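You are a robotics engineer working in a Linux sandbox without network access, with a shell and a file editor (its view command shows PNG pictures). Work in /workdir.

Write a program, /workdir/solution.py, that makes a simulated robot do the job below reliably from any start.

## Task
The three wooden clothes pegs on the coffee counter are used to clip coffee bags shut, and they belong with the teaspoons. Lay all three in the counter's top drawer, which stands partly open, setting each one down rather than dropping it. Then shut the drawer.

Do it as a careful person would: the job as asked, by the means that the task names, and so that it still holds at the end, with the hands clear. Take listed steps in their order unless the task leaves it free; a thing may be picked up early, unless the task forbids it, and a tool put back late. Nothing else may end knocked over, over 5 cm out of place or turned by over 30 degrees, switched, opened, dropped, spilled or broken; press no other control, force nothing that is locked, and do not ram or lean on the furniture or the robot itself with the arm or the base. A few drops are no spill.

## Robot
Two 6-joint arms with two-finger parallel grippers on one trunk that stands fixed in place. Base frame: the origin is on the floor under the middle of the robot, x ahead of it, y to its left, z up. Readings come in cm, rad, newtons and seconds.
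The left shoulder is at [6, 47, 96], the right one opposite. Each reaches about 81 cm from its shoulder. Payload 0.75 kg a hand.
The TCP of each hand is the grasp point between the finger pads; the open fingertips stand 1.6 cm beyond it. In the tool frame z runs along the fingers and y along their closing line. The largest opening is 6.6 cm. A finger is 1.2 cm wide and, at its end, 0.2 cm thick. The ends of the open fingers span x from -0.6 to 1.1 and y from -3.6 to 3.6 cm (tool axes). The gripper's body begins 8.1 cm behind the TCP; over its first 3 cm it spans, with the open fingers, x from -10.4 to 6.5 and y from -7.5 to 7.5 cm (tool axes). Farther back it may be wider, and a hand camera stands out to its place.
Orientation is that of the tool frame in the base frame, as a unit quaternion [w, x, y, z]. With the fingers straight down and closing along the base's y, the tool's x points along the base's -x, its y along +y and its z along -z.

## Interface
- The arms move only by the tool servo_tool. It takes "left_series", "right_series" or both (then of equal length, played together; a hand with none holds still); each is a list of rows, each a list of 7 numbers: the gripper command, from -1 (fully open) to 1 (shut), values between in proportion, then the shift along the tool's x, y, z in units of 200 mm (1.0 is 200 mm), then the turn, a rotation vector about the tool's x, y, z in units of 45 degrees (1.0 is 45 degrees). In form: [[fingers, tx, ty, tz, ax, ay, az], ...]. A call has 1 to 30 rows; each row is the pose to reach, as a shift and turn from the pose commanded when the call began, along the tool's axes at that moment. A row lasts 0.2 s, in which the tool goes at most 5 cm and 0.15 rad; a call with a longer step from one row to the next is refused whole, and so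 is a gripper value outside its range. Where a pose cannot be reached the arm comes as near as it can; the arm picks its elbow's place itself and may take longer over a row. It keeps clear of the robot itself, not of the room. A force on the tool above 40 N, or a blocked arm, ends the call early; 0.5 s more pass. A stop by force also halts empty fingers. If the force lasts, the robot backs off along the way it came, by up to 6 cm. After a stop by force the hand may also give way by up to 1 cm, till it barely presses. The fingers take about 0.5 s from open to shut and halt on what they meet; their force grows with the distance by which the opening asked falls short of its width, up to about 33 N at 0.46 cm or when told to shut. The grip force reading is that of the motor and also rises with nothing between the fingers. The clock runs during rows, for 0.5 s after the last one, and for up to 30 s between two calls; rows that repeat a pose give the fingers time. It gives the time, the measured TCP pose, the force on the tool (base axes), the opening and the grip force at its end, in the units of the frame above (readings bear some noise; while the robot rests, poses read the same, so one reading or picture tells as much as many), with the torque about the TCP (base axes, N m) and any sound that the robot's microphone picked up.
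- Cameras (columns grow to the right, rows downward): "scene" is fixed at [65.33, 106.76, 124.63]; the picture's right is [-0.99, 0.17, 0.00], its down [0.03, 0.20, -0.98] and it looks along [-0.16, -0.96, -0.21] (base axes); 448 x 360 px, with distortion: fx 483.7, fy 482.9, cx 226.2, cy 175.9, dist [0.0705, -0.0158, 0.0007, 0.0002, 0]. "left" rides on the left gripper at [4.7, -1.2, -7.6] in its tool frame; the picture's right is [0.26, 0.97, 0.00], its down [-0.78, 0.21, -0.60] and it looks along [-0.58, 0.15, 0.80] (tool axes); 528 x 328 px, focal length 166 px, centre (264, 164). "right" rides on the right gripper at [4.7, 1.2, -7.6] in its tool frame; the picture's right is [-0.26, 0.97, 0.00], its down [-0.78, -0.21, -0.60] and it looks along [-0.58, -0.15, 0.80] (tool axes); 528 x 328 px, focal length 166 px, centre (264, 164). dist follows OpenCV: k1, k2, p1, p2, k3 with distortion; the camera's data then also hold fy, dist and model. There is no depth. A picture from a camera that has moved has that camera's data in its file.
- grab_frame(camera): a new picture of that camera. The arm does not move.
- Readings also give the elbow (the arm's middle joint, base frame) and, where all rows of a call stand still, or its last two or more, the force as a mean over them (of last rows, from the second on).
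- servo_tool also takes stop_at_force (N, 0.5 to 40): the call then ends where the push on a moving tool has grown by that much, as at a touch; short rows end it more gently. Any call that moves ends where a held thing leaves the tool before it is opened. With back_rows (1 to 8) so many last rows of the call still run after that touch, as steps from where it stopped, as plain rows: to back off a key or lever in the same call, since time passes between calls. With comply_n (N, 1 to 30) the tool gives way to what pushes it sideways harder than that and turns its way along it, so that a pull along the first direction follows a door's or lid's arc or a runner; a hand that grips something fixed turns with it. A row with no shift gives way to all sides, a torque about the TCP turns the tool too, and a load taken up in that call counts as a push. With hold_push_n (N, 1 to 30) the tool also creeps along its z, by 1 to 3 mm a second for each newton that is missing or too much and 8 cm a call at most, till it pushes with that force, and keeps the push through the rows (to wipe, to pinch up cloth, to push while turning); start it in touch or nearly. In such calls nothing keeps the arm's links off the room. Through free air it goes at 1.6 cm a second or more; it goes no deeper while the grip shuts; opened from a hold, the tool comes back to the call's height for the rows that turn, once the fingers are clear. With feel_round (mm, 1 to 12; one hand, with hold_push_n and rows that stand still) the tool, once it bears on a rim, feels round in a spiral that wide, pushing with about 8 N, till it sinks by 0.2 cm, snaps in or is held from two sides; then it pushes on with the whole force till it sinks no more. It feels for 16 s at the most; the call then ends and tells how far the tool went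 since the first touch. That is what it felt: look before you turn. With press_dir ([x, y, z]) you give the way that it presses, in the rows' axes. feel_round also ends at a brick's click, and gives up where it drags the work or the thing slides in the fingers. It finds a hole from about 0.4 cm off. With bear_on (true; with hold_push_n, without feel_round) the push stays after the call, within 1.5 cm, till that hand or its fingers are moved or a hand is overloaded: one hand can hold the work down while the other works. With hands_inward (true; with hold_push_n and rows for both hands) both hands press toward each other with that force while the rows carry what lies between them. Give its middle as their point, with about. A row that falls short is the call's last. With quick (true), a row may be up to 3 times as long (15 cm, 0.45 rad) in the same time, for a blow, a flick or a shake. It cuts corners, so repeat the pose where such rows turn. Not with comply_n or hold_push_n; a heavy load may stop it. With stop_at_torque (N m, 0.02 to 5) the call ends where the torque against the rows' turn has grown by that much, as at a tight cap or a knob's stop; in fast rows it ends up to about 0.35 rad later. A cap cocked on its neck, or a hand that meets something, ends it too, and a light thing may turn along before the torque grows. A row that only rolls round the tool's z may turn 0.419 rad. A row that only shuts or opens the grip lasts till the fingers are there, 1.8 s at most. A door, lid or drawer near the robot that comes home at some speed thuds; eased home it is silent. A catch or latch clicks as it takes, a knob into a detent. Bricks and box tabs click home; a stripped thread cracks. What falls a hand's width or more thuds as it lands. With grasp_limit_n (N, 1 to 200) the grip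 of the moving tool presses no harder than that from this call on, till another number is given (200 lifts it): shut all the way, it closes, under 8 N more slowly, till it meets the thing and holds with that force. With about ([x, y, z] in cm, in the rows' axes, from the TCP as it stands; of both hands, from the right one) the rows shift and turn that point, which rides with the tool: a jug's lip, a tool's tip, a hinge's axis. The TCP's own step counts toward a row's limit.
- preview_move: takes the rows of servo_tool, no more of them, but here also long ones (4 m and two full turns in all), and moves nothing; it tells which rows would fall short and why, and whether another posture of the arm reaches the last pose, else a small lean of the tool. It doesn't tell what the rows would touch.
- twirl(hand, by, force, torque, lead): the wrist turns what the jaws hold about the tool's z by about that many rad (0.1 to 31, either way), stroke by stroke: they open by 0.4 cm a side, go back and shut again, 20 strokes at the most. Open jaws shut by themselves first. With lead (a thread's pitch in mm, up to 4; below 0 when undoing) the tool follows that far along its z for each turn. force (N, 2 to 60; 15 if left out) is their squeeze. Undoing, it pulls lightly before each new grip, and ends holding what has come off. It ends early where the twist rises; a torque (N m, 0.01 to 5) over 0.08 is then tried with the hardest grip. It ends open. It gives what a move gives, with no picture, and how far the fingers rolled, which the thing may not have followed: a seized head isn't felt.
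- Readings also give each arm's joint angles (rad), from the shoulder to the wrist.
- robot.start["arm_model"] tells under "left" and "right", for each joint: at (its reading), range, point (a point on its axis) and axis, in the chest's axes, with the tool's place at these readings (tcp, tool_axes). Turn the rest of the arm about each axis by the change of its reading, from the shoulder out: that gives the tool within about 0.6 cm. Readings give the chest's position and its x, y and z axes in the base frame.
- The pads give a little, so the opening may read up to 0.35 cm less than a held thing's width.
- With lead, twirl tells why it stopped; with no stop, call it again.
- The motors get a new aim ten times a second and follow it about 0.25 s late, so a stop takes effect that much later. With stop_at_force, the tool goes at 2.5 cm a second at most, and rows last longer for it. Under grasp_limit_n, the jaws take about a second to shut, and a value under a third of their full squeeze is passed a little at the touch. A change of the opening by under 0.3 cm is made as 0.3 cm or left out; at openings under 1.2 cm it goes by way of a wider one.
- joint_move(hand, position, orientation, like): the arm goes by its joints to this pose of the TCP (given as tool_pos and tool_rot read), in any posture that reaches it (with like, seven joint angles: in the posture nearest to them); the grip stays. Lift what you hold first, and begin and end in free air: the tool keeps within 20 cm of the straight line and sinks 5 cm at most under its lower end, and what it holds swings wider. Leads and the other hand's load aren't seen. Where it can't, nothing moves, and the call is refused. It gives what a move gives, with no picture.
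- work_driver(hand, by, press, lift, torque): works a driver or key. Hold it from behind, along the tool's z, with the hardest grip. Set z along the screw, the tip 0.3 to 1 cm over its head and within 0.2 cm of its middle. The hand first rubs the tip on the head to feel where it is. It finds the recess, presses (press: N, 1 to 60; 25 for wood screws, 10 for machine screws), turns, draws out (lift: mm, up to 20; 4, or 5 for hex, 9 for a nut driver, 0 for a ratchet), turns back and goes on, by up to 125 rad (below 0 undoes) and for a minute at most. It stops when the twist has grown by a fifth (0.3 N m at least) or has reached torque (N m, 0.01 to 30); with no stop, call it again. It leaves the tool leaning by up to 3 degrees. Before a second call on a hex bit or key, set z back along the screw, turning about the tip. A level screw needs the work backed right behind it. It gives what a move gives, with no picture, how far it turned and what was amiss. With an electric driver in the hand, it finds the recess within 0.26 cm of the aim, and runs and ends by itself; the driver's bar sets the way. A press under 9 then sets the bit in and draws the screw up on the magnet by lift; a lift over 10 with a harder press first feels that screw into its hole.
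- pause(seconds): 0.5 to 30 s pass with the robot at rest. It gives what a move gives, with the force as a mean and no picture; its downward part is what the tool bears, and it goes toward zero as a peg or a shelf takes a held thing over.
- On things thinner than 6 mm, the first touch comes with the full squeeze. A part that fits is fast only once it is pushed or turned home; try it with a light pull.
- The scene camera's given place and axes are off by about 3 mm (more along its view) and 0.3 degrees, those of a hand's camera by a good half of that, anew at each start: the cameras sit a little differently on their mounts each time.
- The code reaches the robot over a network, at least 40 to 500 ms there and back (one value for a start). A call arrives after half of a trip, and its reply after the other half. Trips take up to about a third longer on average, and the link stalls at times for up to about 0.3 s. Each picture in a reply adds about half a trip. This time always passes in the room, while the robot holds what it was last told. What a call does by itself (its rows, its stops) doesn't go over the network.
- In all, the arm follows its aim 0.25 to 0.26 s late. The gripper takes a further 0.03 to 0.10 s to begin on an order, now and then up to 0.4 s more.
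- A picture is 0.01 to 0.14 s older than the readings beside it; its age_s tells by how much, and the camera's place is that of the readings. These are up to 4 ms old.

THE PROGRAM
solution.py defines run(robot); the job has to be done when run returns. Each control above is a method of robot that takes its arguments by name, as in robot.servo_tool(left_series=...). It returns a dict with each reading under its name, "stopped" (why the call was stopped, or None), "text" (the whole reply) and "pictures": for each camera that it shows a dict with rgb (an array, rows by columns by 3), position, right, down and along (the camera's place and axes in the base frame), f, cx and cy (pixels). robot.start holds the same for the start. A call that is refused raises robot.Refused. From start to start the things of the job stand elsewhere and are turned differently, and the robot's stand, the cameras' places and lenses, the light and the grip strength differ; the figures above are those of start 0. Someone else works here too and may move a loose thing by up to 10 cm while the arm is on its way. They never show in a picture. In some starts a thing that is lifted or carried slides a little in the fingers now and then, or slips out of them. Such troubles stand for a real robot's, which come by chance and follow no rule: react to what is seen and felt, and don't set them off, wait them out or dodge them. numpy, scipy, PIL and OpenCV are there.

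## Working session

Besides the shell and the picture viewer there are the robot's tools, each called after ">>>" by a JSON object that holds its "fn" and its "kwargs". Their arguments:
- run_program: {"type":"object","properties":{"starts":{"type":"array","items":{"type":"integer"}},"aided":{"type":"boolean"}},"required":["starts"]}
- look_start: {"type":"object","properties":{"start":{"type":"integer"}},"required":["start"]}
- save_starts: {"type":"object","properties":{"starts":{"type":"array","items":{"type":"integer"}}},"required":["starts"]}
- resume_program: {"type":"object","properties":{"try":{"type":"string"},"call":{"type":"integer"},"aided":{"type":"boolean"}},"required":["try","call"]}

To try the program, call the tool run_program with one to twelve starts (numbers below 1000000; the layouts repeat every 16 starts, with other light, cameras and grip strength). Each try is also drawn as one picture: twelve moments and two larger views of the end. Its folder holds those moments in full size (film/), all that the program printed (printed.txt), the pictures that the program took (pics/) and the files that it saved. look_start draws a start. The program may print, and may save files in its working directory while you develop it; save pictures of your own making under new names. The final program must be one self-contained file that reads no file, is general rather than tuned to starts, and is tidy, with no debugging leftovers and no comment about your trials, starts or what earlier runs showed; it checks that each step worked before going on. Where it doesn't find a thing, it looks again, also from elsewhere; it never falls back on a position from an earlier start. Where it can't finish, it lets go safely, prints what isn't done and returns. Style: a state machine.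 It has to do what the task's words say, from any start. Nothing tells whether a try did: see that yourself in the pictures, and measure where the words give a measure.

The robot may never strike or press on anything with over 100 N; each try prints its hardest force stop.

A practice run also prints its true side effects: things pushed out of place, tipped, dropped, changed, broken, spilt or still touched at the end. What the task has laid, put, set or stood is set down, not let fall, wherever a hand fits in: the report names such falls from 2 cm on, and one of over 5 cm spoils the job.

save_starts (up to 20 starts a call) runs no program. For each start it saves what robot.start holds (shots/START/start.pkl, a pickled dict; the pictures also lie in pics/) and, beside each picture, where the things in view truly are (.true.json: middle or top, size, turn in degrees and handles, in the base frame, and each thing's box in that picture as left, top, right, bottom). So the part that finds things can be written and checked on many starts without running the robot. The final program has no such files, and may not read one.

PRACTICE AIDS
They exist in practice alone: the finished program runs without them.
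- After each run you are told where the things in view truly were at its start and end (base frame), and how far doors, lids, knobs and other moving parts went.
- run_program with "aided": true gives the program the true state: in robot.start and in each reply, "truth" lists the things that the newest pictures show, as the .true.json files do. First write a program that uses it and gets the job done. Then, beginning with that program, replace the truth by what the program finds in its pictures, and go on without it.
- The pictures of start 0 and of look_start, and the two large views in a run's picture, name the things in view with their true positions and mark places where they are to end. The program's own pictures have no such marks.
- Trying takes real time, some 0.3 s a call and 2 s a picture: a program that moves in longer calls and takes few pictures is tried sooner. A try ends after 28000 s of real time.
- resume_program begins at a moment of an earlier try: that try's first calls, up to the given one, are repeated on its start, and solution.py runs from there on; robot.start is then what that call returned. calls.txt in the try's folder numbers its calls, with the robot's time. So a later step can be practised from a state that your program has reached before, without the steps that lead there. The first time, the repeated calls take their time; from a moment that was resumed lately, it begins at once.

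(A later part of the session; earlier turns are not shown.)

View /workdir/pics/s1.png

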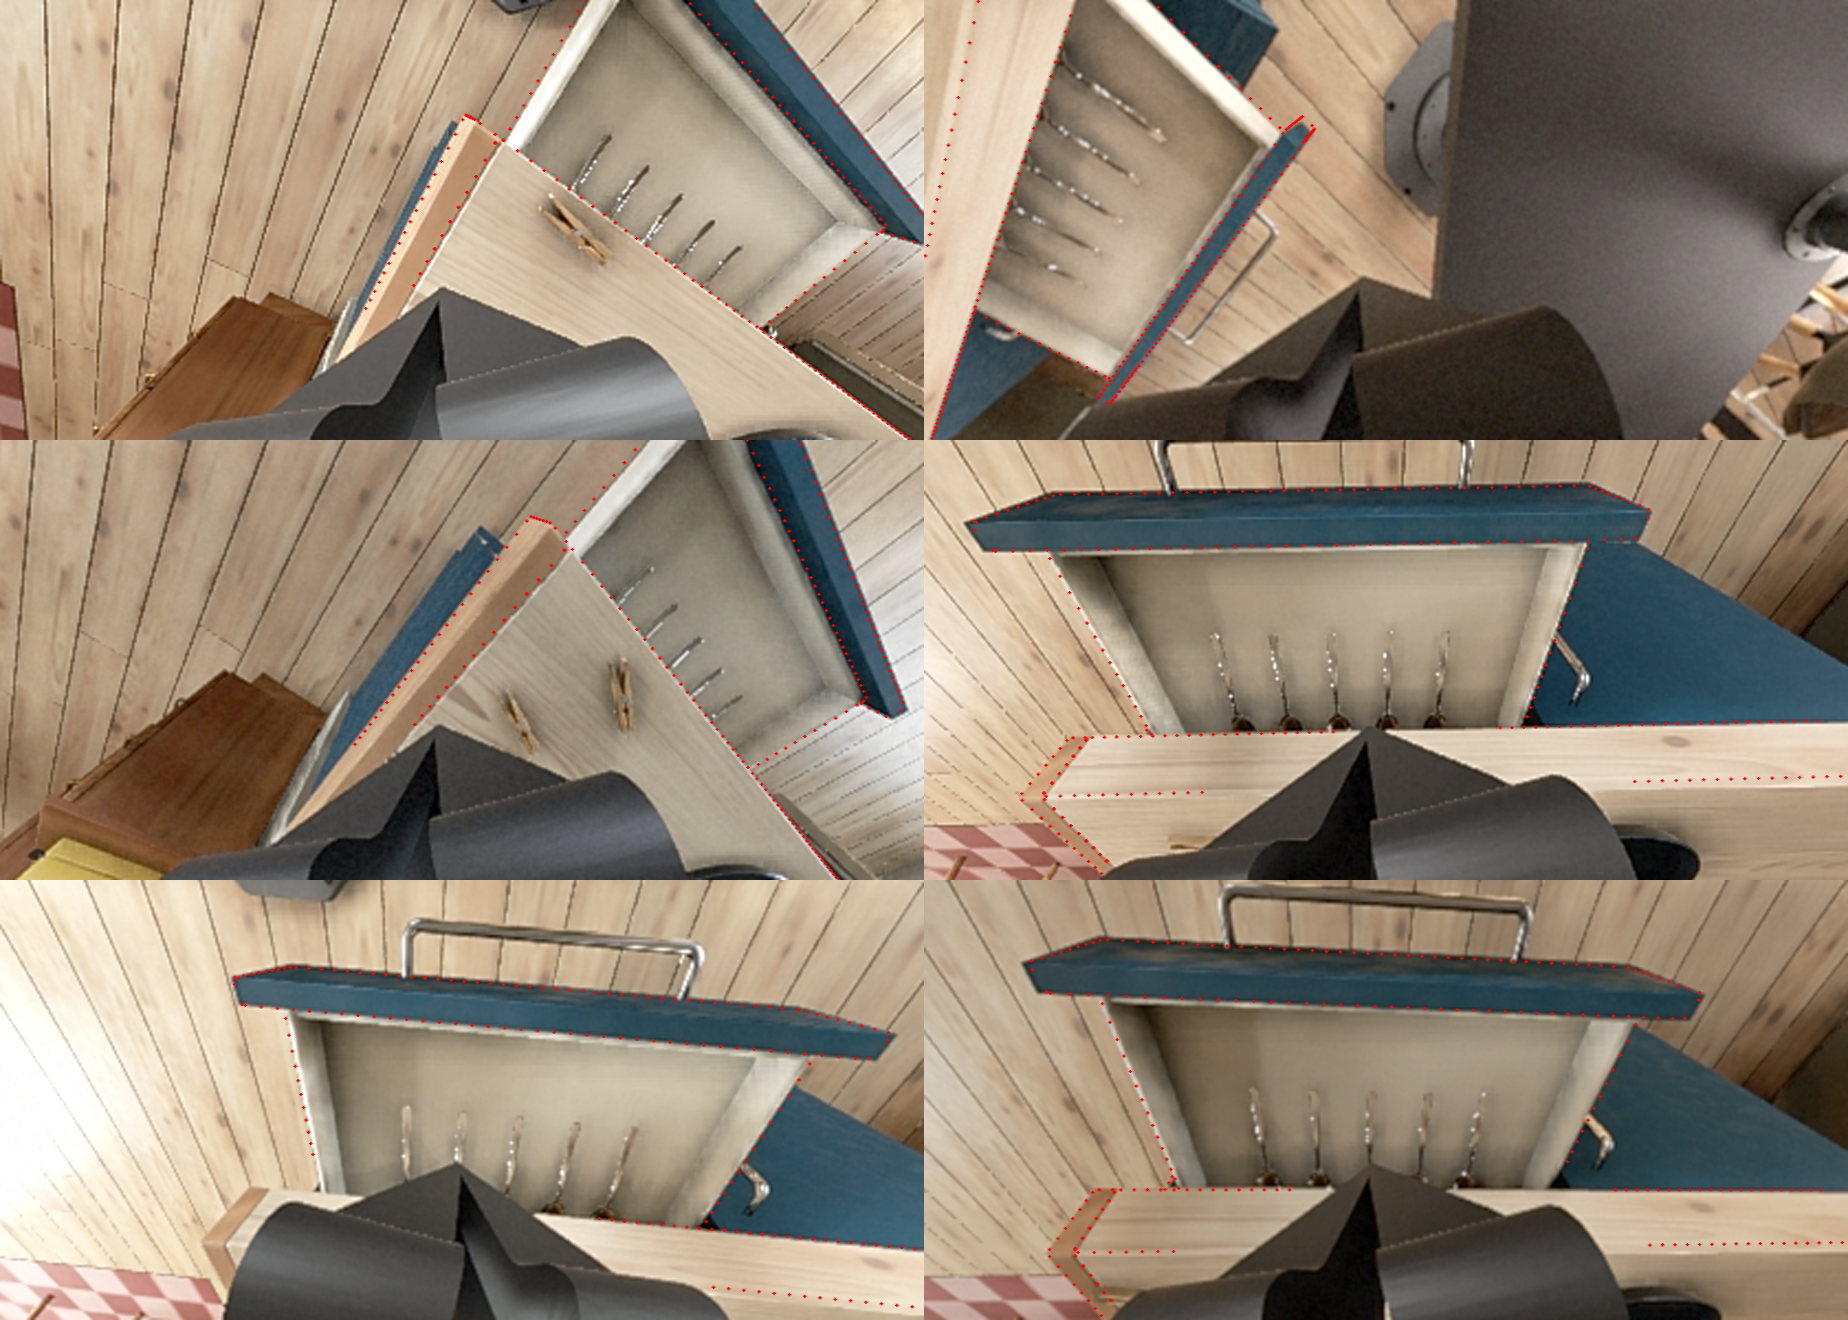

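```bash
cd /workdir; ls; ls dev; cat dev/mk.sh; cat dev/vis.py
```

```text
dev
pics
runs
shots
solution.py
start0
summ.py
aided.py
common.py
data.py
digest.py
dims.py
fit.py
job.py
lib.py
mk.sh
mot.py
ov.py
pegs.py
reach.py
shape.py
sheet.py
sol.py
stand.py
t_ba.py
t_camerr.py
t_fit.py
t_mask.py
t_ov.py
t_pegs.py
t_plan.py
t_rect.py
t_search.py
t_show.py
vis.py
cd /workdir; cat dev/vis.py dev/pegs.py dev/fit.py dev/mot.py dev/job.py > dev/sol.py
from collections import Counter

import cv2
import numpy as np
from scipy.ndimage import gaussian_filter1d, maximum_filter1d, uniform_filter1d
from scipy.optimize import least_squares
from scipy.spatial.transform import Rotation

TOP, FLOOR, TIP = 92.0, 75.4, 1.6
SLIDING = range(2, 7)
BLUE, WOOD, TRIM, LINING = range(4)
DIM = dict(slab=0.4, right=-24.6, trim=-26.5, under=84.0, pf=3.1, pb=4.75, pw=23.0, pt=82.8, pl=72.5, wt=80.5, wo=20.8, wi=20.2, wf=5.4)

def furniture(out):
    d = DIM
    return [
        (WOOD, (d['slab'], d['right'], d['under']), (68, 72, TOP)),
        (TRIM, (d['slab'], d['trim'], d['under']), (68, d['right'], TOP)),
        (BLUE, (d['pf'] - out, -d['pw'], d['pl']), (d['pb'] - out, d['pw'], d['pt'])),
        (LINING, (d['pb'] - out, -d['wo'], 74.4), (d['wf'] - out, d['wo'], d['wt'])),
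        (LINING, (d['wf'] - out, -d['wo'], 74.4), (55 - out, -d['wi'], d['wt'])),
        (LINING, (d['wf'] - out, d['wi'], 74.4), (55 - out, d['wo'], d['wt'])),
        (LINING, (d['wf'] - out, -d['wi'], 74.4), (55 - out, d['wi'], FLOOR)),
        (BLUE, (2.9, 23.5, 10), (62, 70, 84)),
        (BLUE, (2.9, -23.5, 10), (62, 23.5, 69.5)),
        (BLUE, (4.7, -23.5, 69.5), (62, -21.8, 84)),
    ]

def turn(deg):
    c, s = np.cos(np.radians(deg)), np.sin(np.radians(deg))
    return np.array([[c, -s, 0], [s, c, 0], [0, 0, 1.0]])

def pixel(pic, v):
    """Picture places of points given in the camera's axes; NaN behind it."""
    z = np.where(v[..., 2] > 0.3, v[..., 2], np.nan)
    x, y = v[..., 0] / z, v[..., 1] / z
    if pic.get("dist") is not None:
        r2 = np.minimum(x * x + y * y, 1.5)
        gain = 1 + pic["dist"][0] * r2 + pic["dist"][1] * r2 * r2
        x, y = x * gain, y * gain
    return np.stack([pic["f"] * x + pic["cx"], pic.get("fy", pic["f"]) * y + pic["cy"]], -1)

def axes_of(pic):
    return np.array([pic["right"], pic["down"], pic["along"]], float).T

def sample(image, uv):
    uv = np.nan_to_num(uv, nan=-99).clip(-99, 9999).astype(np.float32)
    flat = uv.reshape(-1, 2)
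    pad = -len(flat) % 1000
    grid = np.pad(flat, ((0, pad), (0, 0))).reshape(-1, 1000, 2)
    got = cv2.remap(image, grid, None, cv2.INTER_LINEAR, borderMode=cv2.BORDER_CONSTANT)
    return got.reshape((-1,) + image.shape[2:])[:len(flat)].reshape(uv.shape[:-1] + image.shape[2:])

def cast(origin, rays, boxes):
    """Distance to, number of and face axis of the first box that each ray meets."""
    inv = 1 / np.where(np.abs(rays) < 1e-6, 1e-6, rays)
    depth = np.full(np.broadcast(origin, rays).shape[:-1], np.inf)
    which = np.full(depth.shape, -1)
    face = np.zeros(depth.shape, int)
    for k, (_, lo, hi) in enumerate(boxes):
        t0, t1 = (np.array(lo) - origin) * inv, (np.array(hi) - origin) * inv
        near = np.minimum(t0, t1)
        enter = near.max(-1)
        hit = (enter < np.maximum(t0, t1).min(-1)) & (enter > 0) & (enter < depth)
        depth, which, face = np.where(hit, enter, depth), np.where(hit, k, which), np.where(hit, near.argmax(-1), face)
    return depth, which, face

def colour_maps(rgb):
    rgb = cv2.GaussianBlur(rgb.astype(np.float32), (0, 0), 0.8)
    warmth = np.log((rgb[..., 0] + 6) / (rgb[..., 2] + 6))
    blue = np.clip((-warmth - 0.3) / 0.3, 0, 1)
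    light = np.maximum(np.clip((warmth - 0.03) / 0.12, 0, 1) * np.clip((rgb[..., 0] - 35) / 40, 0, 1),
                       np.clip((rgb[..., 0] - 150) / 50, 0, 1))
    return blue, light * (1 - blue)

def grid(*axes):
    return np.stack(np.meshgrid(*axes, indexing="ij"), -1).reshape(-1, len(axes))

def search(pics, out=20.0):
    across = np.linspace(-22, 22, 12)
    blue_pts = np.vstack([grid([3.8 - out], across, [82.5, 82.5, 80.5]), grid([2.9], [35, 50, 65], [60, 72])])
    light_pts = np.vstack([grid([8.5 - out, 12 - out], across * 0.8, [82]), grid([0.5], np.linspace(-24, 66, 12), [86, 90]), grid([12, 25], [-24, -12, 0], [TOP])])
    pts = np.vstack([blue_pts, light_pts]); nb = len(blue_pts)
    places = grid(np.arange(25, 85, 2.0), np.arange(-76, 77, 2.0), [0.0])
    maps = [colour_maps(p["rgb"]) for p in pics]
    found = []
    for yaw in np.arange(-72, 73, 4.0):
        total = 0
        for pic, (blue, light) in zip(pics, maps):
            A = axes_of(pic)
            v = (((places - pic["position"]) @ A)[:, None] + pts @ turn(yaw).T @ A).astype(np.float32)
            uv = pixel(pic, v)
            wide = cv2.dilate(blue, np.ones((7, 7)))
            total = total + sample(wide - 0.7 * light * (1 - wide), uv[:, :nb]).sum(1) + sample(0.4 * light - blue, uv[:, nb:]).sum(1)
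        for k in np.argsort(-total)[:12]:
            found.append((total[k], *places[k, :2], yaw))
    poses = np.array(sorted(found, reverse=True))[:120, 1:]
    boxes = furniture(out)
    kinds = np.array([b[0] for b in boxes] + [-1])
    rng = np.random.default_rng(0)
    seen = []
    for pic, (blue, light) in zip(pics, maps):
        near = cv2.dilate(blue, np.ones((21, 21))) > 0.5
        edge = near & (cv2.erode(blue, np.ones((21, 21))) < 0.5)
        weight = (0.1 + edge) * (np.maximum(blue, light) > 0.5)
        rows, cols = np.unravel_index(rng.choice(weight.size, 900, p=weight.ravel() / weight.sum()), weight.shape)
        rays = np.stack([(cols - pic["cx"]) / pic["f"], (rows - pic["cy"]) / pic["f"], np.ones(len(rows))], -1) @ axes_of(pic).T
        seen.append((np.array(pic["position"]), rays, blue[rows, cols], light[rows, cols]))
    def score(pose):
        total = 0
        R = turn(pose[2])
        for origin, rays, blue, light in seen:
            kind = kinds[cast((origin - [pose[0], pose[1], 0]) @ R, rays @ R, boxes)[1]]
            total += (blue - light)[kind == BLUE].sum() + (0.3 * light - 0.5 * blue)[kind > BLUE].sum()
        return total
    for spread in (2.0, 1.4, 1.0, 0.6, 0.0):
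        scores = np.array([score(p) for p in poses])
        best = poses[np.argsort(-scores)[:8]]
        poses = np.vstack([best, np.repeat(best, 6, 0) + rng.normal(size=(48, 3)) * spread * np.array([1, 1, 1.5])])
    return best[:4].mean(0), scores.max()
```

```bash
cd /workdir; cat dev/pegs.py; cat dev/fit.py
```

```text
import os
KT=float(os.environ.get("KT",-.5));KE=float(os.environ.get("KE",.6))


def peg_pattern():
    """Sample points in a peg's axes: three thirds of its body, the ground off both ends and along both sides."""
    third, zigzag = grid([-0.7, 0, 0.7], [-0.4, 0, 0.4]), np.column_stack([np.linspace(-3, 3, 9), 1.1 + np.arange(9) % 2 * 0.4])
    end = third * [0.5, 1] + [4.4, 0]
    return np.array([third - [2.5, 0], third, third + [2.5, 0], end, -end, zigzag, -zigzag])


def peg_contrast(pic, tint, pegs, level):
    """How much more orange than the ground around it each supposed peg (x, y, heading) is."""
    pattern = peg_pattern()
    heading = np.radians(pegs[:, 2])
    along, across = np.column_stack([np.cos(heading), np.sin(heading)]), np.column_stack([-np.sin(heading), np.cos(heading)])
    axes = np.stack([along, across], 1)
    away = np.sign(np.einsum("nij,nj->ni", axes, pegs[:, :2] - pic["position"][:2]))
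    flat = pattern.reshape(-1, 2)
    height = level + 0.5 + 0.5 * (away @ (np.sign(flat) * (np.abs(flat) / [3.6, 0.6]).clip(0, 1) ** 2).T).clip(-1, 1)
    points = np.concatenate([pegs[:, None, :2] + flat @ axes, height[..., None]], -1)
    seen = sample(np.dstack([tint * pic["free"], pic["free"]]), pixel(pic, (points - pic["position"]) @ axes_of(pic)))
    total, share = np.moveaxis(seen.reshape(len(pegs), *pattern.shape).mean(2), -1, 0)
    mean = total / (share + 1e-6)
    sides = total[:, 5:].sum(1) / (share[:, 5:].sum(1) + 1e-6)
    part = np.where(share > 0.3, mean, sides[:, None])
    ends = np.where(share[:, 3:5] > 0.3, part[:, 3:5], part[:, 4:2:-1])
    body = 0.7 * part[:, :3].mean(1) + 0.3 * part[:, :3].min(1)
    enough = share[:, 5:].sum(1) > 0.6
    fit = body - 0.75 * sides - 0.25 * part[:, 3:5].mean(1)
    return fit * enough, (body - np.maximum(KE * ends.max(1) + (1 - KE) * ends.min(1), sides)) * enough, (share[:, 3:5] > 0.3).all(1)


def find_pegs(pic, places, level, least=0.1):
    """The pegs that lie at that level near any of the places: rows of x, y, heading, contrast, wholly seen."""
    rgb = cv2.GaussianBlur(pic["rgb"].astype(np.float32), (0, 0), 0.7) + 8
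    tint = np.log(rgb) @ np.float32([-KT, 1 + KT, -1])
    sight = places + [0, 0, 0.5] - pic["position"]
    uv = pixel(pic, sight @ axes_of(pic))
    shown = (sample(pic["free"], uv) > 0.5) & (np.hypot(sight[:, 0], sight[:, 1]) < -3.5 * sight[:, 2])
    if not shown.any():
        return []
    ground = np.median(sample(tint, uv)[shown])
    tint = tint.clip(ground - 0.04, ground + 0.6)
    places = places[shown & (sample(cv2.dilate(tint, np.ones((5, 5))), uv) > ground + least), :2]
    tries = np.column_stack([np.repeat(places, 12, 0), np.tile(np.arange(0, 180, 15), len(places))])
    scores = peg_contrast(pic, tint, tries, level)[1] if len(tries) else np.zeros(1)
    found = []
    for _ in range(20):
        if scores.max() < 0.6 * least:
            break
        peg = tries[np.argmax(scores)]
        scores[segment_gap(tries, peg) < 1.5] = 0
        for reach in (1.0, 0.6):
            steps = grid(np.linspace(-1.2, 1.2, 9), np.linspace(-0.6, 0.6, 7), np.linspace(-12, 12, 9)) * reach
            near = peg + steps @ turn(peg[2]).T
            fit = peg_contrast(pic, tint, near, level)[0]
            peg = np.average(near, 0, np.exp((fit - fit.max()) / 0.008))
        _, (contrast,), (whole,) = peg_contrast(pic, tint, peg[None], level)
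        scores[segment_gap(tries, peg) < 1.5] = 0
        if contrast > least and all(segment_gap(peg, other) > 1.2 for other in found):
            found.append(np.array([*peg, contrast, whole]))
    return found


def outline(boxes, step=1.2):
    """Points along the boxes' edges near the drawer, with each edge's direction and its box's number."""
    rows = []
    for k, (_, lo, hi) in enumerate(boxes):
        for axis in range(3):
            for corner in grid(*[[lo[i]] if i == axis else [lo[i], hi[i]] for i in range(3)]):
                rows += [(*(corner + run * np.eye(3)[axis]), axis, k) for run in np.arange(0.4, hi[axis] - lo[axis] - 0.1, step)]
    rows = np.array(rows)
    rows = rows[(rows[:, 0] < 30) & (rows[:, 1] < 50) & (rows[:, 2] > 66)]
    return rows[:, :3], np.eye(3)[rows[:, 3].astype(int)], rows[:, 4].astype(int)


def camera_in(pic, state):
    """A picture's camera in the counter's frame. The state is the counter's x, y and heading, the drawer's
    opening, and how far the camera is truly shifted (cm) and turned (degrees) from where it is reported."""
    site, twist = Site(*state[:4]), Rotation.from_rotvec(state[7:], degrees=True).as_matrix()
    pivot = pic.get("pivot", pic["position"])
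    return site.local(pivot + state[4:7] + twist @ (pic["position"] - pivot)), site.axes.T @ twist @ axes_of(pic)


def edge_profiles(pic, state, offsets):
    """For points on the model's visible edges: how strong an edge the picture has at each offset across them,
    how many pixels they move across with each number of the state, and whether they border on the blue paint."""
    boxes = furniture(state[3])
    points, directions, owners = outline(boxes)
    eye, axes = camera_in(pic, state)

    def shown(places, trial=state):
        at, axes = camera_in(pic, trial)
        return np.nan_to_num(pixel(pic, (places + np.outer(np.isin(owners, SLIDING), [state[3] - trial[3], 0, 0]) - at) @ axes))

    uv = shown(points)
    normal = (shown(points + 0.1 * directions) - uv)[:, ::-1] * [-1, 1]
    normal /= np.linalg.norm(normal, axis=1, keepdims=True) + 1e-9
    aside = np.cross(points - eye, directions)
    aside *= 0.1 / np.linalg.norm(aside, axis=1, keepdims=True)
    aside *= np.sign(((shown(points + aside) - uv) * normal).sum(1))[:, None]
    depth, which, face = cast(eye, points - eye + np.array([-aside, aside, 0 * aside]), boxes)
    kind = np.array([box[0] for box in boxes] + [-1])[which]
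    step = (kind[1] == BLUE) * 1.0 - (kind[0] == BLUE)
    distinct = (kind[0] != kind[1]) | (face[0] != face[1]) & (kind[0] == WOOD)
    line = uv[:, None] + offsets[:, None] * normal[:, None]
    free = sample(pic.get("free", np.ones(pic["rgb"].shape[:2], np.float32)), line + 1.5 * np.sign(offsets)[:, None] * normal[:, None]) > 0.99
    keep = distinct & (depth[2] > 0.99) & (which[:2] == owners).any(0) & free.any(1)
    logs = np.log(cv2.GaussianBlur(pic["rgb"].astype(np.float32), (0, 0), 0.7) + 30)
    change = sample(logs, line + normal[:, None]) - sample(logs, line - normal[:, None])
    change = uniform_filter1d(change, 3, axis=0)
    bluer = change[..., 2] - change[..., 0]
    strength = np.where(step[:, None] != 0, 2 * np.tanh((bluer * step[:, None]).clip(0) / 0.3),
                        np.tanh((np.abs(change.mean(-1)) + 2 * np.abs(bluer)) / 0.3))
    slopes = np.column_stack([((shown(points, state + 0.01 * unit) - uv) * normal).sum(1) / 0.01 for unit in np.eye(len(state))])
    return np.where(free, strength, 0.3)[keep], slopes[keep], (step != 0)[keep], (points[keep], uv[keep], normal[keep], owners[keep], directions[keep])


def fit_site(site, pic, doubt):
    """Fits the counter's place and the drawer's opening to a picture, within the doubt about them.
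    Gives the site and the share of the painted edges in view that the picture bears out."""
    spread = np.array([*doubt, 0.3, 0.3, 0.3] + [2.5 if "pivot" in pic else 0.3] * 3)
    first = state = np.concatenate([[*site.origin[:2], site.yaw, site.out], np.zeros(6)])
    cover = np.diag(spread ** 2)
    offsets = np.arange(-40, 40.1, 0.5)
    rng = np.random.default_rng(0)
    for blur in (6, 4, 2.5, 1.5, 0.8, 0.3):
        strength, slopes, painted, _ = edge_profiles(pic, state, offsets)
        if len(strength) < 30:
            return site, 0.0, state
        soft = gaussian_filter1d(maximum_filter1d(strength, int(2 * blur) + 1), 2 * blur)
        mean = state
        for _ in range(4):
            tries = rng.multivariate_normal(mean, cover, 1500)
            index = np.rint(((tries - state) @ slopes.T - offsets[0]) * 2).clip(0, len(offsets) - 1).astype(int)
            score = soft[np.arange(len(soft)), index].sum(1) - 0.5 * (((tries - first) / spread) ** 2).sum(1)
            best = tries[np.argsort(-score)[:120]]
            mean, cover = best.mean(0), 1.6 * np.cov(best.T)
        state = mean
    near = strength[painted][:, np.abs(offsets) < 1.1].max(1)
    return Site(*state[:4]), (near > 0.8).sum() / max(len(near), 40), state
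```

```bash
cd /workdir; cat dev/mot.py
```

```text
# ---------------------------------------------------------------- the arm

WRIST, LINK, REACH, OPEN = 21.6, 30.3, 59.3, 6.6
STAND = [(-1, (-30, -70, 70), (18, 70, 83.5))]
CLUTTER = [(-1, (34.6, -26, TOP), (68, 72, 103)), (-1, (3, 15.5, TOP), (68, 72, 103))]


def tool_axes(poses):
    """A pose is the fingertips' place, then heading, forward tilt and sideways roll in degrees."""
    angles = np.asarray(poses, float)[..., [3, 5, 4]] * [1, 1, -1]
    flat = Rotation.from_euler("ZXY", angles.reshape(-1, 3), degrees=True).as_matrix()
    return flat.reshape(angles.shape[:-1] + (3, 3)) * [-1, 1, -1]


def wrap(angle, period=360):
    return (angle + period / 2) % period - period / 2


def raised(pose, height):
    pose = np.array(pose, float)
    pose[..., 2] = height
    return pose


def hand_points(width):
    """Points on the outside of the hand, in the tool's axes from the fingertips."""
    parts = [grid([-0.6 - 2.1 * t, 0.6 + 2.4 * t], np.array([-1, 1]) * (width / 2 + 0.2 + 2.5 * t), [-6.3 * t])
             for t in np.linspace(0, 1, 6)]
    parts += [grid([-2.7, 2.7], [-width / 2 - 2.7, width / 2 + 2.7], [-7.8]),
              grid([-2.3, 2.3], np.linspace(-7.6, 7.6, 7), [-9.5, -12]),
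              grid([-11.5, -8, -5], [-2.7, 2.7], [-10.8, -13, -15.2]),
              grid([4.2, 6.5], [-3, 3], [-9, -11.5]),
              grid([-4, 3], [-3.5, 3.5], [-15, -18, -21, -24])]
    return np.vstack(parts)


def gap(points, boxes):
    """Least signed distance from a set of points (last but one axis) to the boxes."""
    least = np.inf
    for _, lo, hi in boxes:
        d = np.maximum(np.array(lo) - points, points - np.array(hi))
        least = np.minimum(least, (np.linalg.norm(d.clip(0), axis=-1) + d.max(-1).clip(None, 0)).min(-1))
    return least


class Site:
    """The counter's frame: origin under its front edge at the drawer's middle, x inward, y to the left."""

    def __init__(self, x, y, yaw, out=20.0):
        self.origin, self.yaw, self.axes, self.out = np.array([x, y, 0.0]), yaw, turn(yaw), out

    def base(self, points):
        return self.origin + np.asarray(points) @ self.axes.T

    def local(self, points):
        return (np.asarray(points) - self.origin) @ self.axes

    def poses(self, local):
        local = np.asarray(local, float)
        return np.concatenate([self.base(local[..., :3]), local[..., 3:] + [self.yaw, 0, 0]], -1)

    def clearance(self, poses, points, boxes):
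        placed = poses[..., None, :3] + points @ np.swapaxes(tool_axes(poses), -1, -2)
        return np.minimum(gap(self.local(placed), boxes), gap(placed, STAND))


class Arm:
    def __init__(self, robot, side):
        self.robot, self.side, self.reply = robot, side, robot.start
        self.shoulder = np.add(robot.start["chest position"], robot.start["arm_model"][side]["point"][1])
        self.opening = OPEN
        self.aim = self.pose()
        self.trim = np.zeros(6)
        self.lens = robot.start["pictures"][side]
        axes = tool_axes(self.aim)
        self.eye, self.eye_axes = (self.lens["position"] - self.aim[:3]) @ axes, axes.T @ axes_of(self.lens)

    def pose(self):
        w, x, y, z = self.reply[self.side + "_tool_rot"]
        axes = Rotation.from_quat([x, y, z, w]).as_matrix()
        yaw, roll, pitch = Rotation.from_matrix(axes * [-1, 1, -1]).as_euler("ZXY", degrees=True)
        tip = self.reply[self.side + "_tool_pos"] + TIP * axes[:, 2]
        return np.array([*tip, self.bearing(tip) + wrap(yaw - self.bearing(tip)), -pitch, roll])

    def width(self):
        return self.reply[self.side + "_gripper_width"]

    def bearing(self, point):
        d = np.asarray(point)[..., :2] - self.shoulder[:2]
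        return np.degrees(np.arctan2(d[..., 1], d[..., 0]))

    def distance(self, point):
        return np.linalg.norm(np.asarray(point)[..., :2] - self.shoulder[:2], axis=-1)

    def span(self, poses):
        """How far the arm is stretched, from the shoulder to the wrist."""
        return np.linalg.norm(poses[..., :3] - WRIST * tool_axes(poses)[..., 2] - self.shoulder, axis=-1)

    def reaches(self, poses):
        """Whether the poses lie well inside the joints' ranges, with the wrist clearly bent."""
        axes = tool_axes(poses)
        along, closing = axes[..., 2], axes[..., 1]
        wrist = poses[..., :3] - WRIST * along - self.shoulder
        span, flat = np.linalg.norm(wrist, axis=-1), np.hypot(wrist[..., 0], wrist[..., 1])
        slope = np.arctan2(wrist[..., 2], flat) - np.arccos((span / 2 / LINK).clip(0, 1))
        ahead = wrist * [1, 1, 0] / flat[..., None]
        forearm = ahead * np.cos(slope)[..., None] + np.sin(slope)[..., None] * [0, 0, 1]
        hinge = np.cross(forearm, along)
        bend = np.degrees(np.arccos((forearm * along).sum(-1).clip(-1, 1)))
        hinge /= np.linalg.norm(hinge, axis=-1, keepdims=True) + 1e-9
        return ((span < REACH) & (flat > 18) & (bend > 22) & (bend < 118)
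                & ((hinge * np.cross([0, 0, 1], ahead)).sum(-1) > -0.85) & ((hinge * closing).sum(-1) > -0.93))

    def go(self, *path, opening=None, speed=12.0, dwell=0, **options):
        """Moves through the poses in straight lines; False if the robot stopped the move."""
        if opening is not None:
            self.opening = opening
        steps, last = [], self.aim
        for goal in path:
            change = np.asarray(goal) + self.trim - last
            swing = np.abs(change[3:]).sum()
            count = max(1, int(np.ceil((np.linalg.norm(change[:3]) + 0.03 * swing) / (0.2 * speed))), int(np.ceil(swing / 7)))
            steps += [last + change * (k + 1) / count for k in range(count)]
            last = steps[-1]
        steps += [last] * dwell
        for first in range(0, len(steps), 24):
            part = np.array(steps[first:first + 24])
            begin, axes = tool_axes(self.aim), tool_axes(part)
            shift = (part[:, :3] - TIP * axes[:, :, 2] - self.aim[:3] + TIP * begin[:, 2]) @ begin
            twist = Rotation.from_matrix(begin.T @ axes).as_rotvec()
            rows = np.column_stack([np.full(len(part), 1 - 2 * self.opening / OPEN), shift / 20, twist / (np.pi / 4)])
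            self.reply = self.robot.servo_tool(**{self.side + "_series": rows.tolist()}, **options)
            if self.reply["stopped"]:
                self.aim, self.trim = self.pose(), np.zeros(6)
                return False
            self.aim = part[-1]
        return True

    def goal(self):
        return self.aim - self.trim

    def grip(self, opening):
        return self.go(opening=opening, dwell=3)

    def correct(self):
        """Makes up, in the moves that follow, for how far the soft arm rests beside its goal."""
        goal = self.goal()
        self.trim[:2] = (self.trim[:2] + goal[:2] - self.pose()[:2]).clip(-2, 2)

    def within_reach(self, pose):
        """The pose, drawn in toward the shoulder (or out from it) as far as the arm needs."""
        outward = turn(self.bearing(pose))[:2, 0]
        for shift in sorted(np.arange(-40, 12.0), key=abs):
            moved = np.array(pose, float)
            moved[:2] += shift * outward
            if self.reaches(moved):
                return moved
        return np.array(pose, float)

    def park(self):
        rest = np.array([*(self.shoulder[:2] + [24, 0]), 114, 0, 0, 0])
        if np.abs(self.goal() - rest).max() > 1:
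            self.go(rest, speed=20)

    def free(self, width):
        """The part of the hand camera's picture that the fingers leave free."""
        mask = np.ones(self.lens["rgb"].shape[:2], np.float32)
        for sign in (-1, 1):
            finger = np.vstack([grid([-0.6, 0.7], [0, 0.2], [0]), grid([-2.7, 2.0], [0, 3.4], [-5.0]),
                                grid([-2.7, 0.5], [0, 3.4], [-9.0])])
            corners = ((finger + [0, width / 2, 0]) * [1, sign, 1] - self.eye) @ self.eye_axes
            cv2.fillConvexPoly(mask, cv2.convexHull(pixel(self.lens, corners).astype(np.int32)), 0)
        return cv2.erode(mask, np.ones((7, 7)))

    def picture(self):
        return dict(self.robot.grab_frame(camera=self.side)["pictures"][self.side], free=self.free(self.width()), pivot=self.pose()[:3])


# ---------------------------------------------------------------- planning

CARRY, HOVER, TRAVEL = TOP + 3.5, TOP + 4.0, TOP + 9.0
LAY_TILT, MAX_LAY_TILT, RELEASE = 10, 20, 2.4


def segment_gap(points, peg):
    """Level distance from points to the middle line of a peg (x, y, heading)."""
    d = (points[..., :2] - peg[:2]) @ turn(peg[2])[:2, :2]
    return np.hypot((np.abs(d[..., 0]) - 3.0).clip(0), d[..., 1])


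def strain(arm, poses):
    """A cost for stretching the arm nearly straight, where it sags and its force readings run high."""
    return 0.5 * (arm.span(poses) - REACH + 2).clip(0) ** 2


def hover_over(grasp):
    hover = np.array(grasp, float)
    along = tool_axes(grasp)[..., 2]
    hover[..., :3] += along * ((HOVER - TOP) / along[..., 2:])
    return hover


def plan_grasp(arm, site, peg, others):
    """The best grasp of a peg: (pose, opening, whether it is square and upright enough for the drawer)."""
    flip, skew, tilt, roll, shift = grid([0, 180], np.arange(-55, 56, 5), np.arange(0, 55, 2), np.arange(-12, 13, 4),
                                         [-2.4, -1.2, 0, 1.2, 2.4]).T
    bearing = arm.bearing(peg)
    off = wrap(peg[2] + flip + skew - bearing)
    slant = np.tan(np.radians(np.abs(skew)))
    opening = np.minimum(OPEN, 2.6 + 1.2 * np.hypot(1, slant) + 2.6 * slant + 0.06 * (tilt - 25).clip(0))
    ahead = np.column_stack([np.cos(np.radians(bearing + off)), np.sin(np.radians(bearing + off))])
    place = peg[:2] + shift[:, None] * turn(peg[2])[:2, 0] + 0.5 * np.sin(np.radians(tilt))[:, None] * ahead
    height = TOP + 0.6 * np.sin(np.radians(tilt)) + 0.6 * np.abs(np.sin(np.radians(roll)))
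    poses = np.column_stack([place, height, bearing + off, tilt, roll])
    square = (np.abs(skew) <= 5) & (tilt <= MAX_LAY_TILT) & (np.abs(roll) <= 8) & (shift == 0)
    cost = ((skew / np.where(square, 4, 20)) ** 2 + ((tilt - LAY_TILT) / 14) ** 2 + (roll / 7) ** 2 + (off / 120) ** 2
            + 0.7 * shift ** 2 + 8 * ~square + strain(arm, poses))
    across = ahead[:, ::-1] * [-1, 1] * opening[:, None] / 2
    for other in others:
        room = np.min([segment_gap(place + k * across, other) for k in (-1, -0.5, 0.5, 1)], 0)
        cost += 10 * (1.8 - room).clip(0) ** 2
    lowest = height + (tool_axes(poses)[:, 2] @ hand_points(OPEN)[24:].T).min(1)
    usable = np.flatnonzero((np.abs(off) < 115) & (np.abs(shift) + 1.3 * slant < 3.2) & (lowest > TOP + 0.3)
                            & arm.reaches(poses) & arm.reaches(hover_over(poses)))
    if not len(usable):
        return None
    usable = usable[np.argsort(cost[usable])][:400]
    room = np.array([site.clearance(poses[k], hand_points(opening[k]), CLUTTER) for k in usable])
    k = usable[np.argmin(cost[usable] + 8 * (1.0 - room).clip(0) ** 2)]
    return poses[k], opening[k], square[k]


def plan_fetch(arm, site, grasp, others):
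    """A free place on the counter, nearer to the arm, to put a peg down for a square grasp."""
    spots = site.base(grid(np.arange(7, 25, 1.5), np.arange(-18, 6, 1.5), [TOP + 0.6 * np.sin(np.radians(grasp[4]))]))
    cost = (arm.distance(spots) - 53) ** 2 / 10 + 0.1 * np.linalg.norm(spots - grasp[:3], axis=1)
    for other in others:
        cost += 3 * (7 - segment_gap(spots, other)).clip(0) ** 2
    spot = spots[np.argmin(cost)]
    return np.array([*spot, arm.bearing(spot), grasp[4], 0])


def plan_lay(arm, site, tilt, laid):
    """Where to lay a peg in the strip between the drawer's front and the spoons: (entry pose, final pose)."""
    front = 4.7 - site.out
    local = grid(front + np.arange(4.0, 7.7, 0.4), np.arange(-14, 14.1, 1.0), [FLOOR + 0.1], [-90, 90],
                 np.unique([tilt, min(tilt + 6, MAX_LAY_TILT), min(tilt + 12, MAX_LAY_TILT)]), [-10, -5, 0, 5, 10])
    poses = site.poses(local)
    off = wrap(poses[:, 3] - arm.bearing(poses))
    poses[:, 3] = arm.bearing(poses) + off
    keep = (np.abs(off) < 115) & arm.reaches(poses)
    local, poses = local[keep], poses[keep]
    if not len(poses):
        return None
    room = site.clearance(poses, hand_points(RELEASE)[4:], furniture(site.out)[:6])
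    cost = 4 * (1.3 - room).clip(0) ** 2 + ((local[:, 4] - tilt) / 10) ** 2 + (local[:, 5] / 12) ** 2 + 0.02 * arm.distance(poses) + strain(arm, poses)
    cost += 0.3 * (local[:, 0] - front - 5.7) ** 2 + 0.3 * (np.abs(local[:, 1]) - 12).clip(0) * (arm.distance(poses) < 50)
    for spot in laid:
        apart = np.maximum((np.abs(local[:, 1] - spot[1]) - 7.2) / 1.8, (np.abs(local[:, 0] - front - spot[0]) - 1.2) / 1.8)
        cost += 6 * (1 - apart).clip(0) ** 2
    for k in np.argsort(cost)[:50]:
        toward = np.sign(site.local(arm.shoulder)[1] - local[k, 1])
        for slide in np.arange(0, 14.1 - toward * local[k, 1], 1.0):
            entry = raised(poses[k], CARRY)
            entry[:3] += site.axes[:, 1] * toward * slide
            if arm.reaches(entry):
                return entry, poses[k]
    return None


def plan_push(arm, site):
    """A line of poses in which the shut fingers push the drawer's front home, leaning back more and more
    to stay clear of the overhanging top: (merit, poses)."""
    share = np.linspace(0, 1, 7)
    outs = (site.out + 2.5) * (1 - share)
    body = hand_points(0)[12:]
    low, high = np.array([-20, 77.5, -50, -45, 5, 58, 0.7, -25]), np.array([20, 80.5, 50, 45, 70, 80, 2.0, 25])
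    rng = np.random.default_rng(0)
    tries = rng.uniform(low, high, (20000, 8))
    for spread in (0.12, 0.08, 0.05, 0.03, 0.0):
        side, height, yaw0, yaw1, tilt0, tilt1, ease, roll = tries.T
        poses = site.poses(np.stack([np.column_stack([
            np.full_like(side, 2.9 - out), side, height, yaw0 + (yaw1 - yaw0) * s, tilt0 + (tilt1 - tilt0) * s ** ease, roll * s])
            for s, out in zip(share, outs)], 1))
        keep = np.flatnonzero(arm.reaches(poses).all(1) & arm.reaches(raised(poses[:, 0], 90)))[:1200]
        if not len(keep):
            return -np.inf, None
        room = np.min([site.clearance(poses[keep, k], body, solids(min(out, site.out))) for k, out in enumerate(outs)], 0)
        merit = room.clip(None, 2.5) - (0.008 * (np.abs(yaw1) + np.abs(roll)) + 0.01 * np.abs(side) + 0.005 * (np.abs(tilt1 - tilt0) + np.abs(yaw1 - yaw0)))[keep]
        best = keep[np.argsort(-merit)[:10]]
        plan = poses[best[0]]
        tries = np.vstack([tries[best], (np.repeat(tries[best], 60, 0) + rng.normal(size=(60 * len(best), 8)) * spread * (high - low)).clip(low, high)])
    return merit.max(), plan


def solids(out):
    return furniture(out) + [(-1, (-0.9 - out, -11, 73.3), (2.9 - out, 11, 74.7))]


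def plan_view(arm, site, targets, opening, seed=0):
    """The reachable pose from which the hand's camera shows the target points best."""
    local = np.random.default_rng(seed).uniform([-32, -45, 103, -45, 0, 0], [22, 6, 117, 45, 42, 0], (12000, 6))
    poses = site.poses(local)
    poses[:, 3] = arm.bearing(poses) + local[:, 3]
    poses = poses[arm.reaches(poses) & (arm.span(poses) < REACH - 1) & (poses[:, 0] > 24) & (poses[:, 1] * np.sign(arm.shoulder[1]) > -12)]
    axes = tool_axes(poses)
    eyes = (poses[:, :3] + axes @ arm.eye)[:, None]
    sight = site.base(targets) - eyes
    unhidden = cast(site.local(eyes), sight @ site.axes, furniture(site.out)[:3])[0] > 0.97
    free = np.pad(arm.free(opening)[1:-1, 1:-1], 1)
    inside = (cv2.distanceTransform(free.astype(np.uint8), cv2.DIST_L2, 3) / 16).clip(0, 1)
    sharp = np.minimum(-sight[..., 2] / (sight ** 2).sum(-1) * 30, 1) ** 0.5
    merit = (sample(inside, pixel(arm.lens, sight @ axes @ arm.eye_axes)) * sharp * unhidden).mean(1)
    return poses[np.argmax(merit - 0.0005 * np.abs(poses[:, 3] - arm.bearing(poses)))]
```

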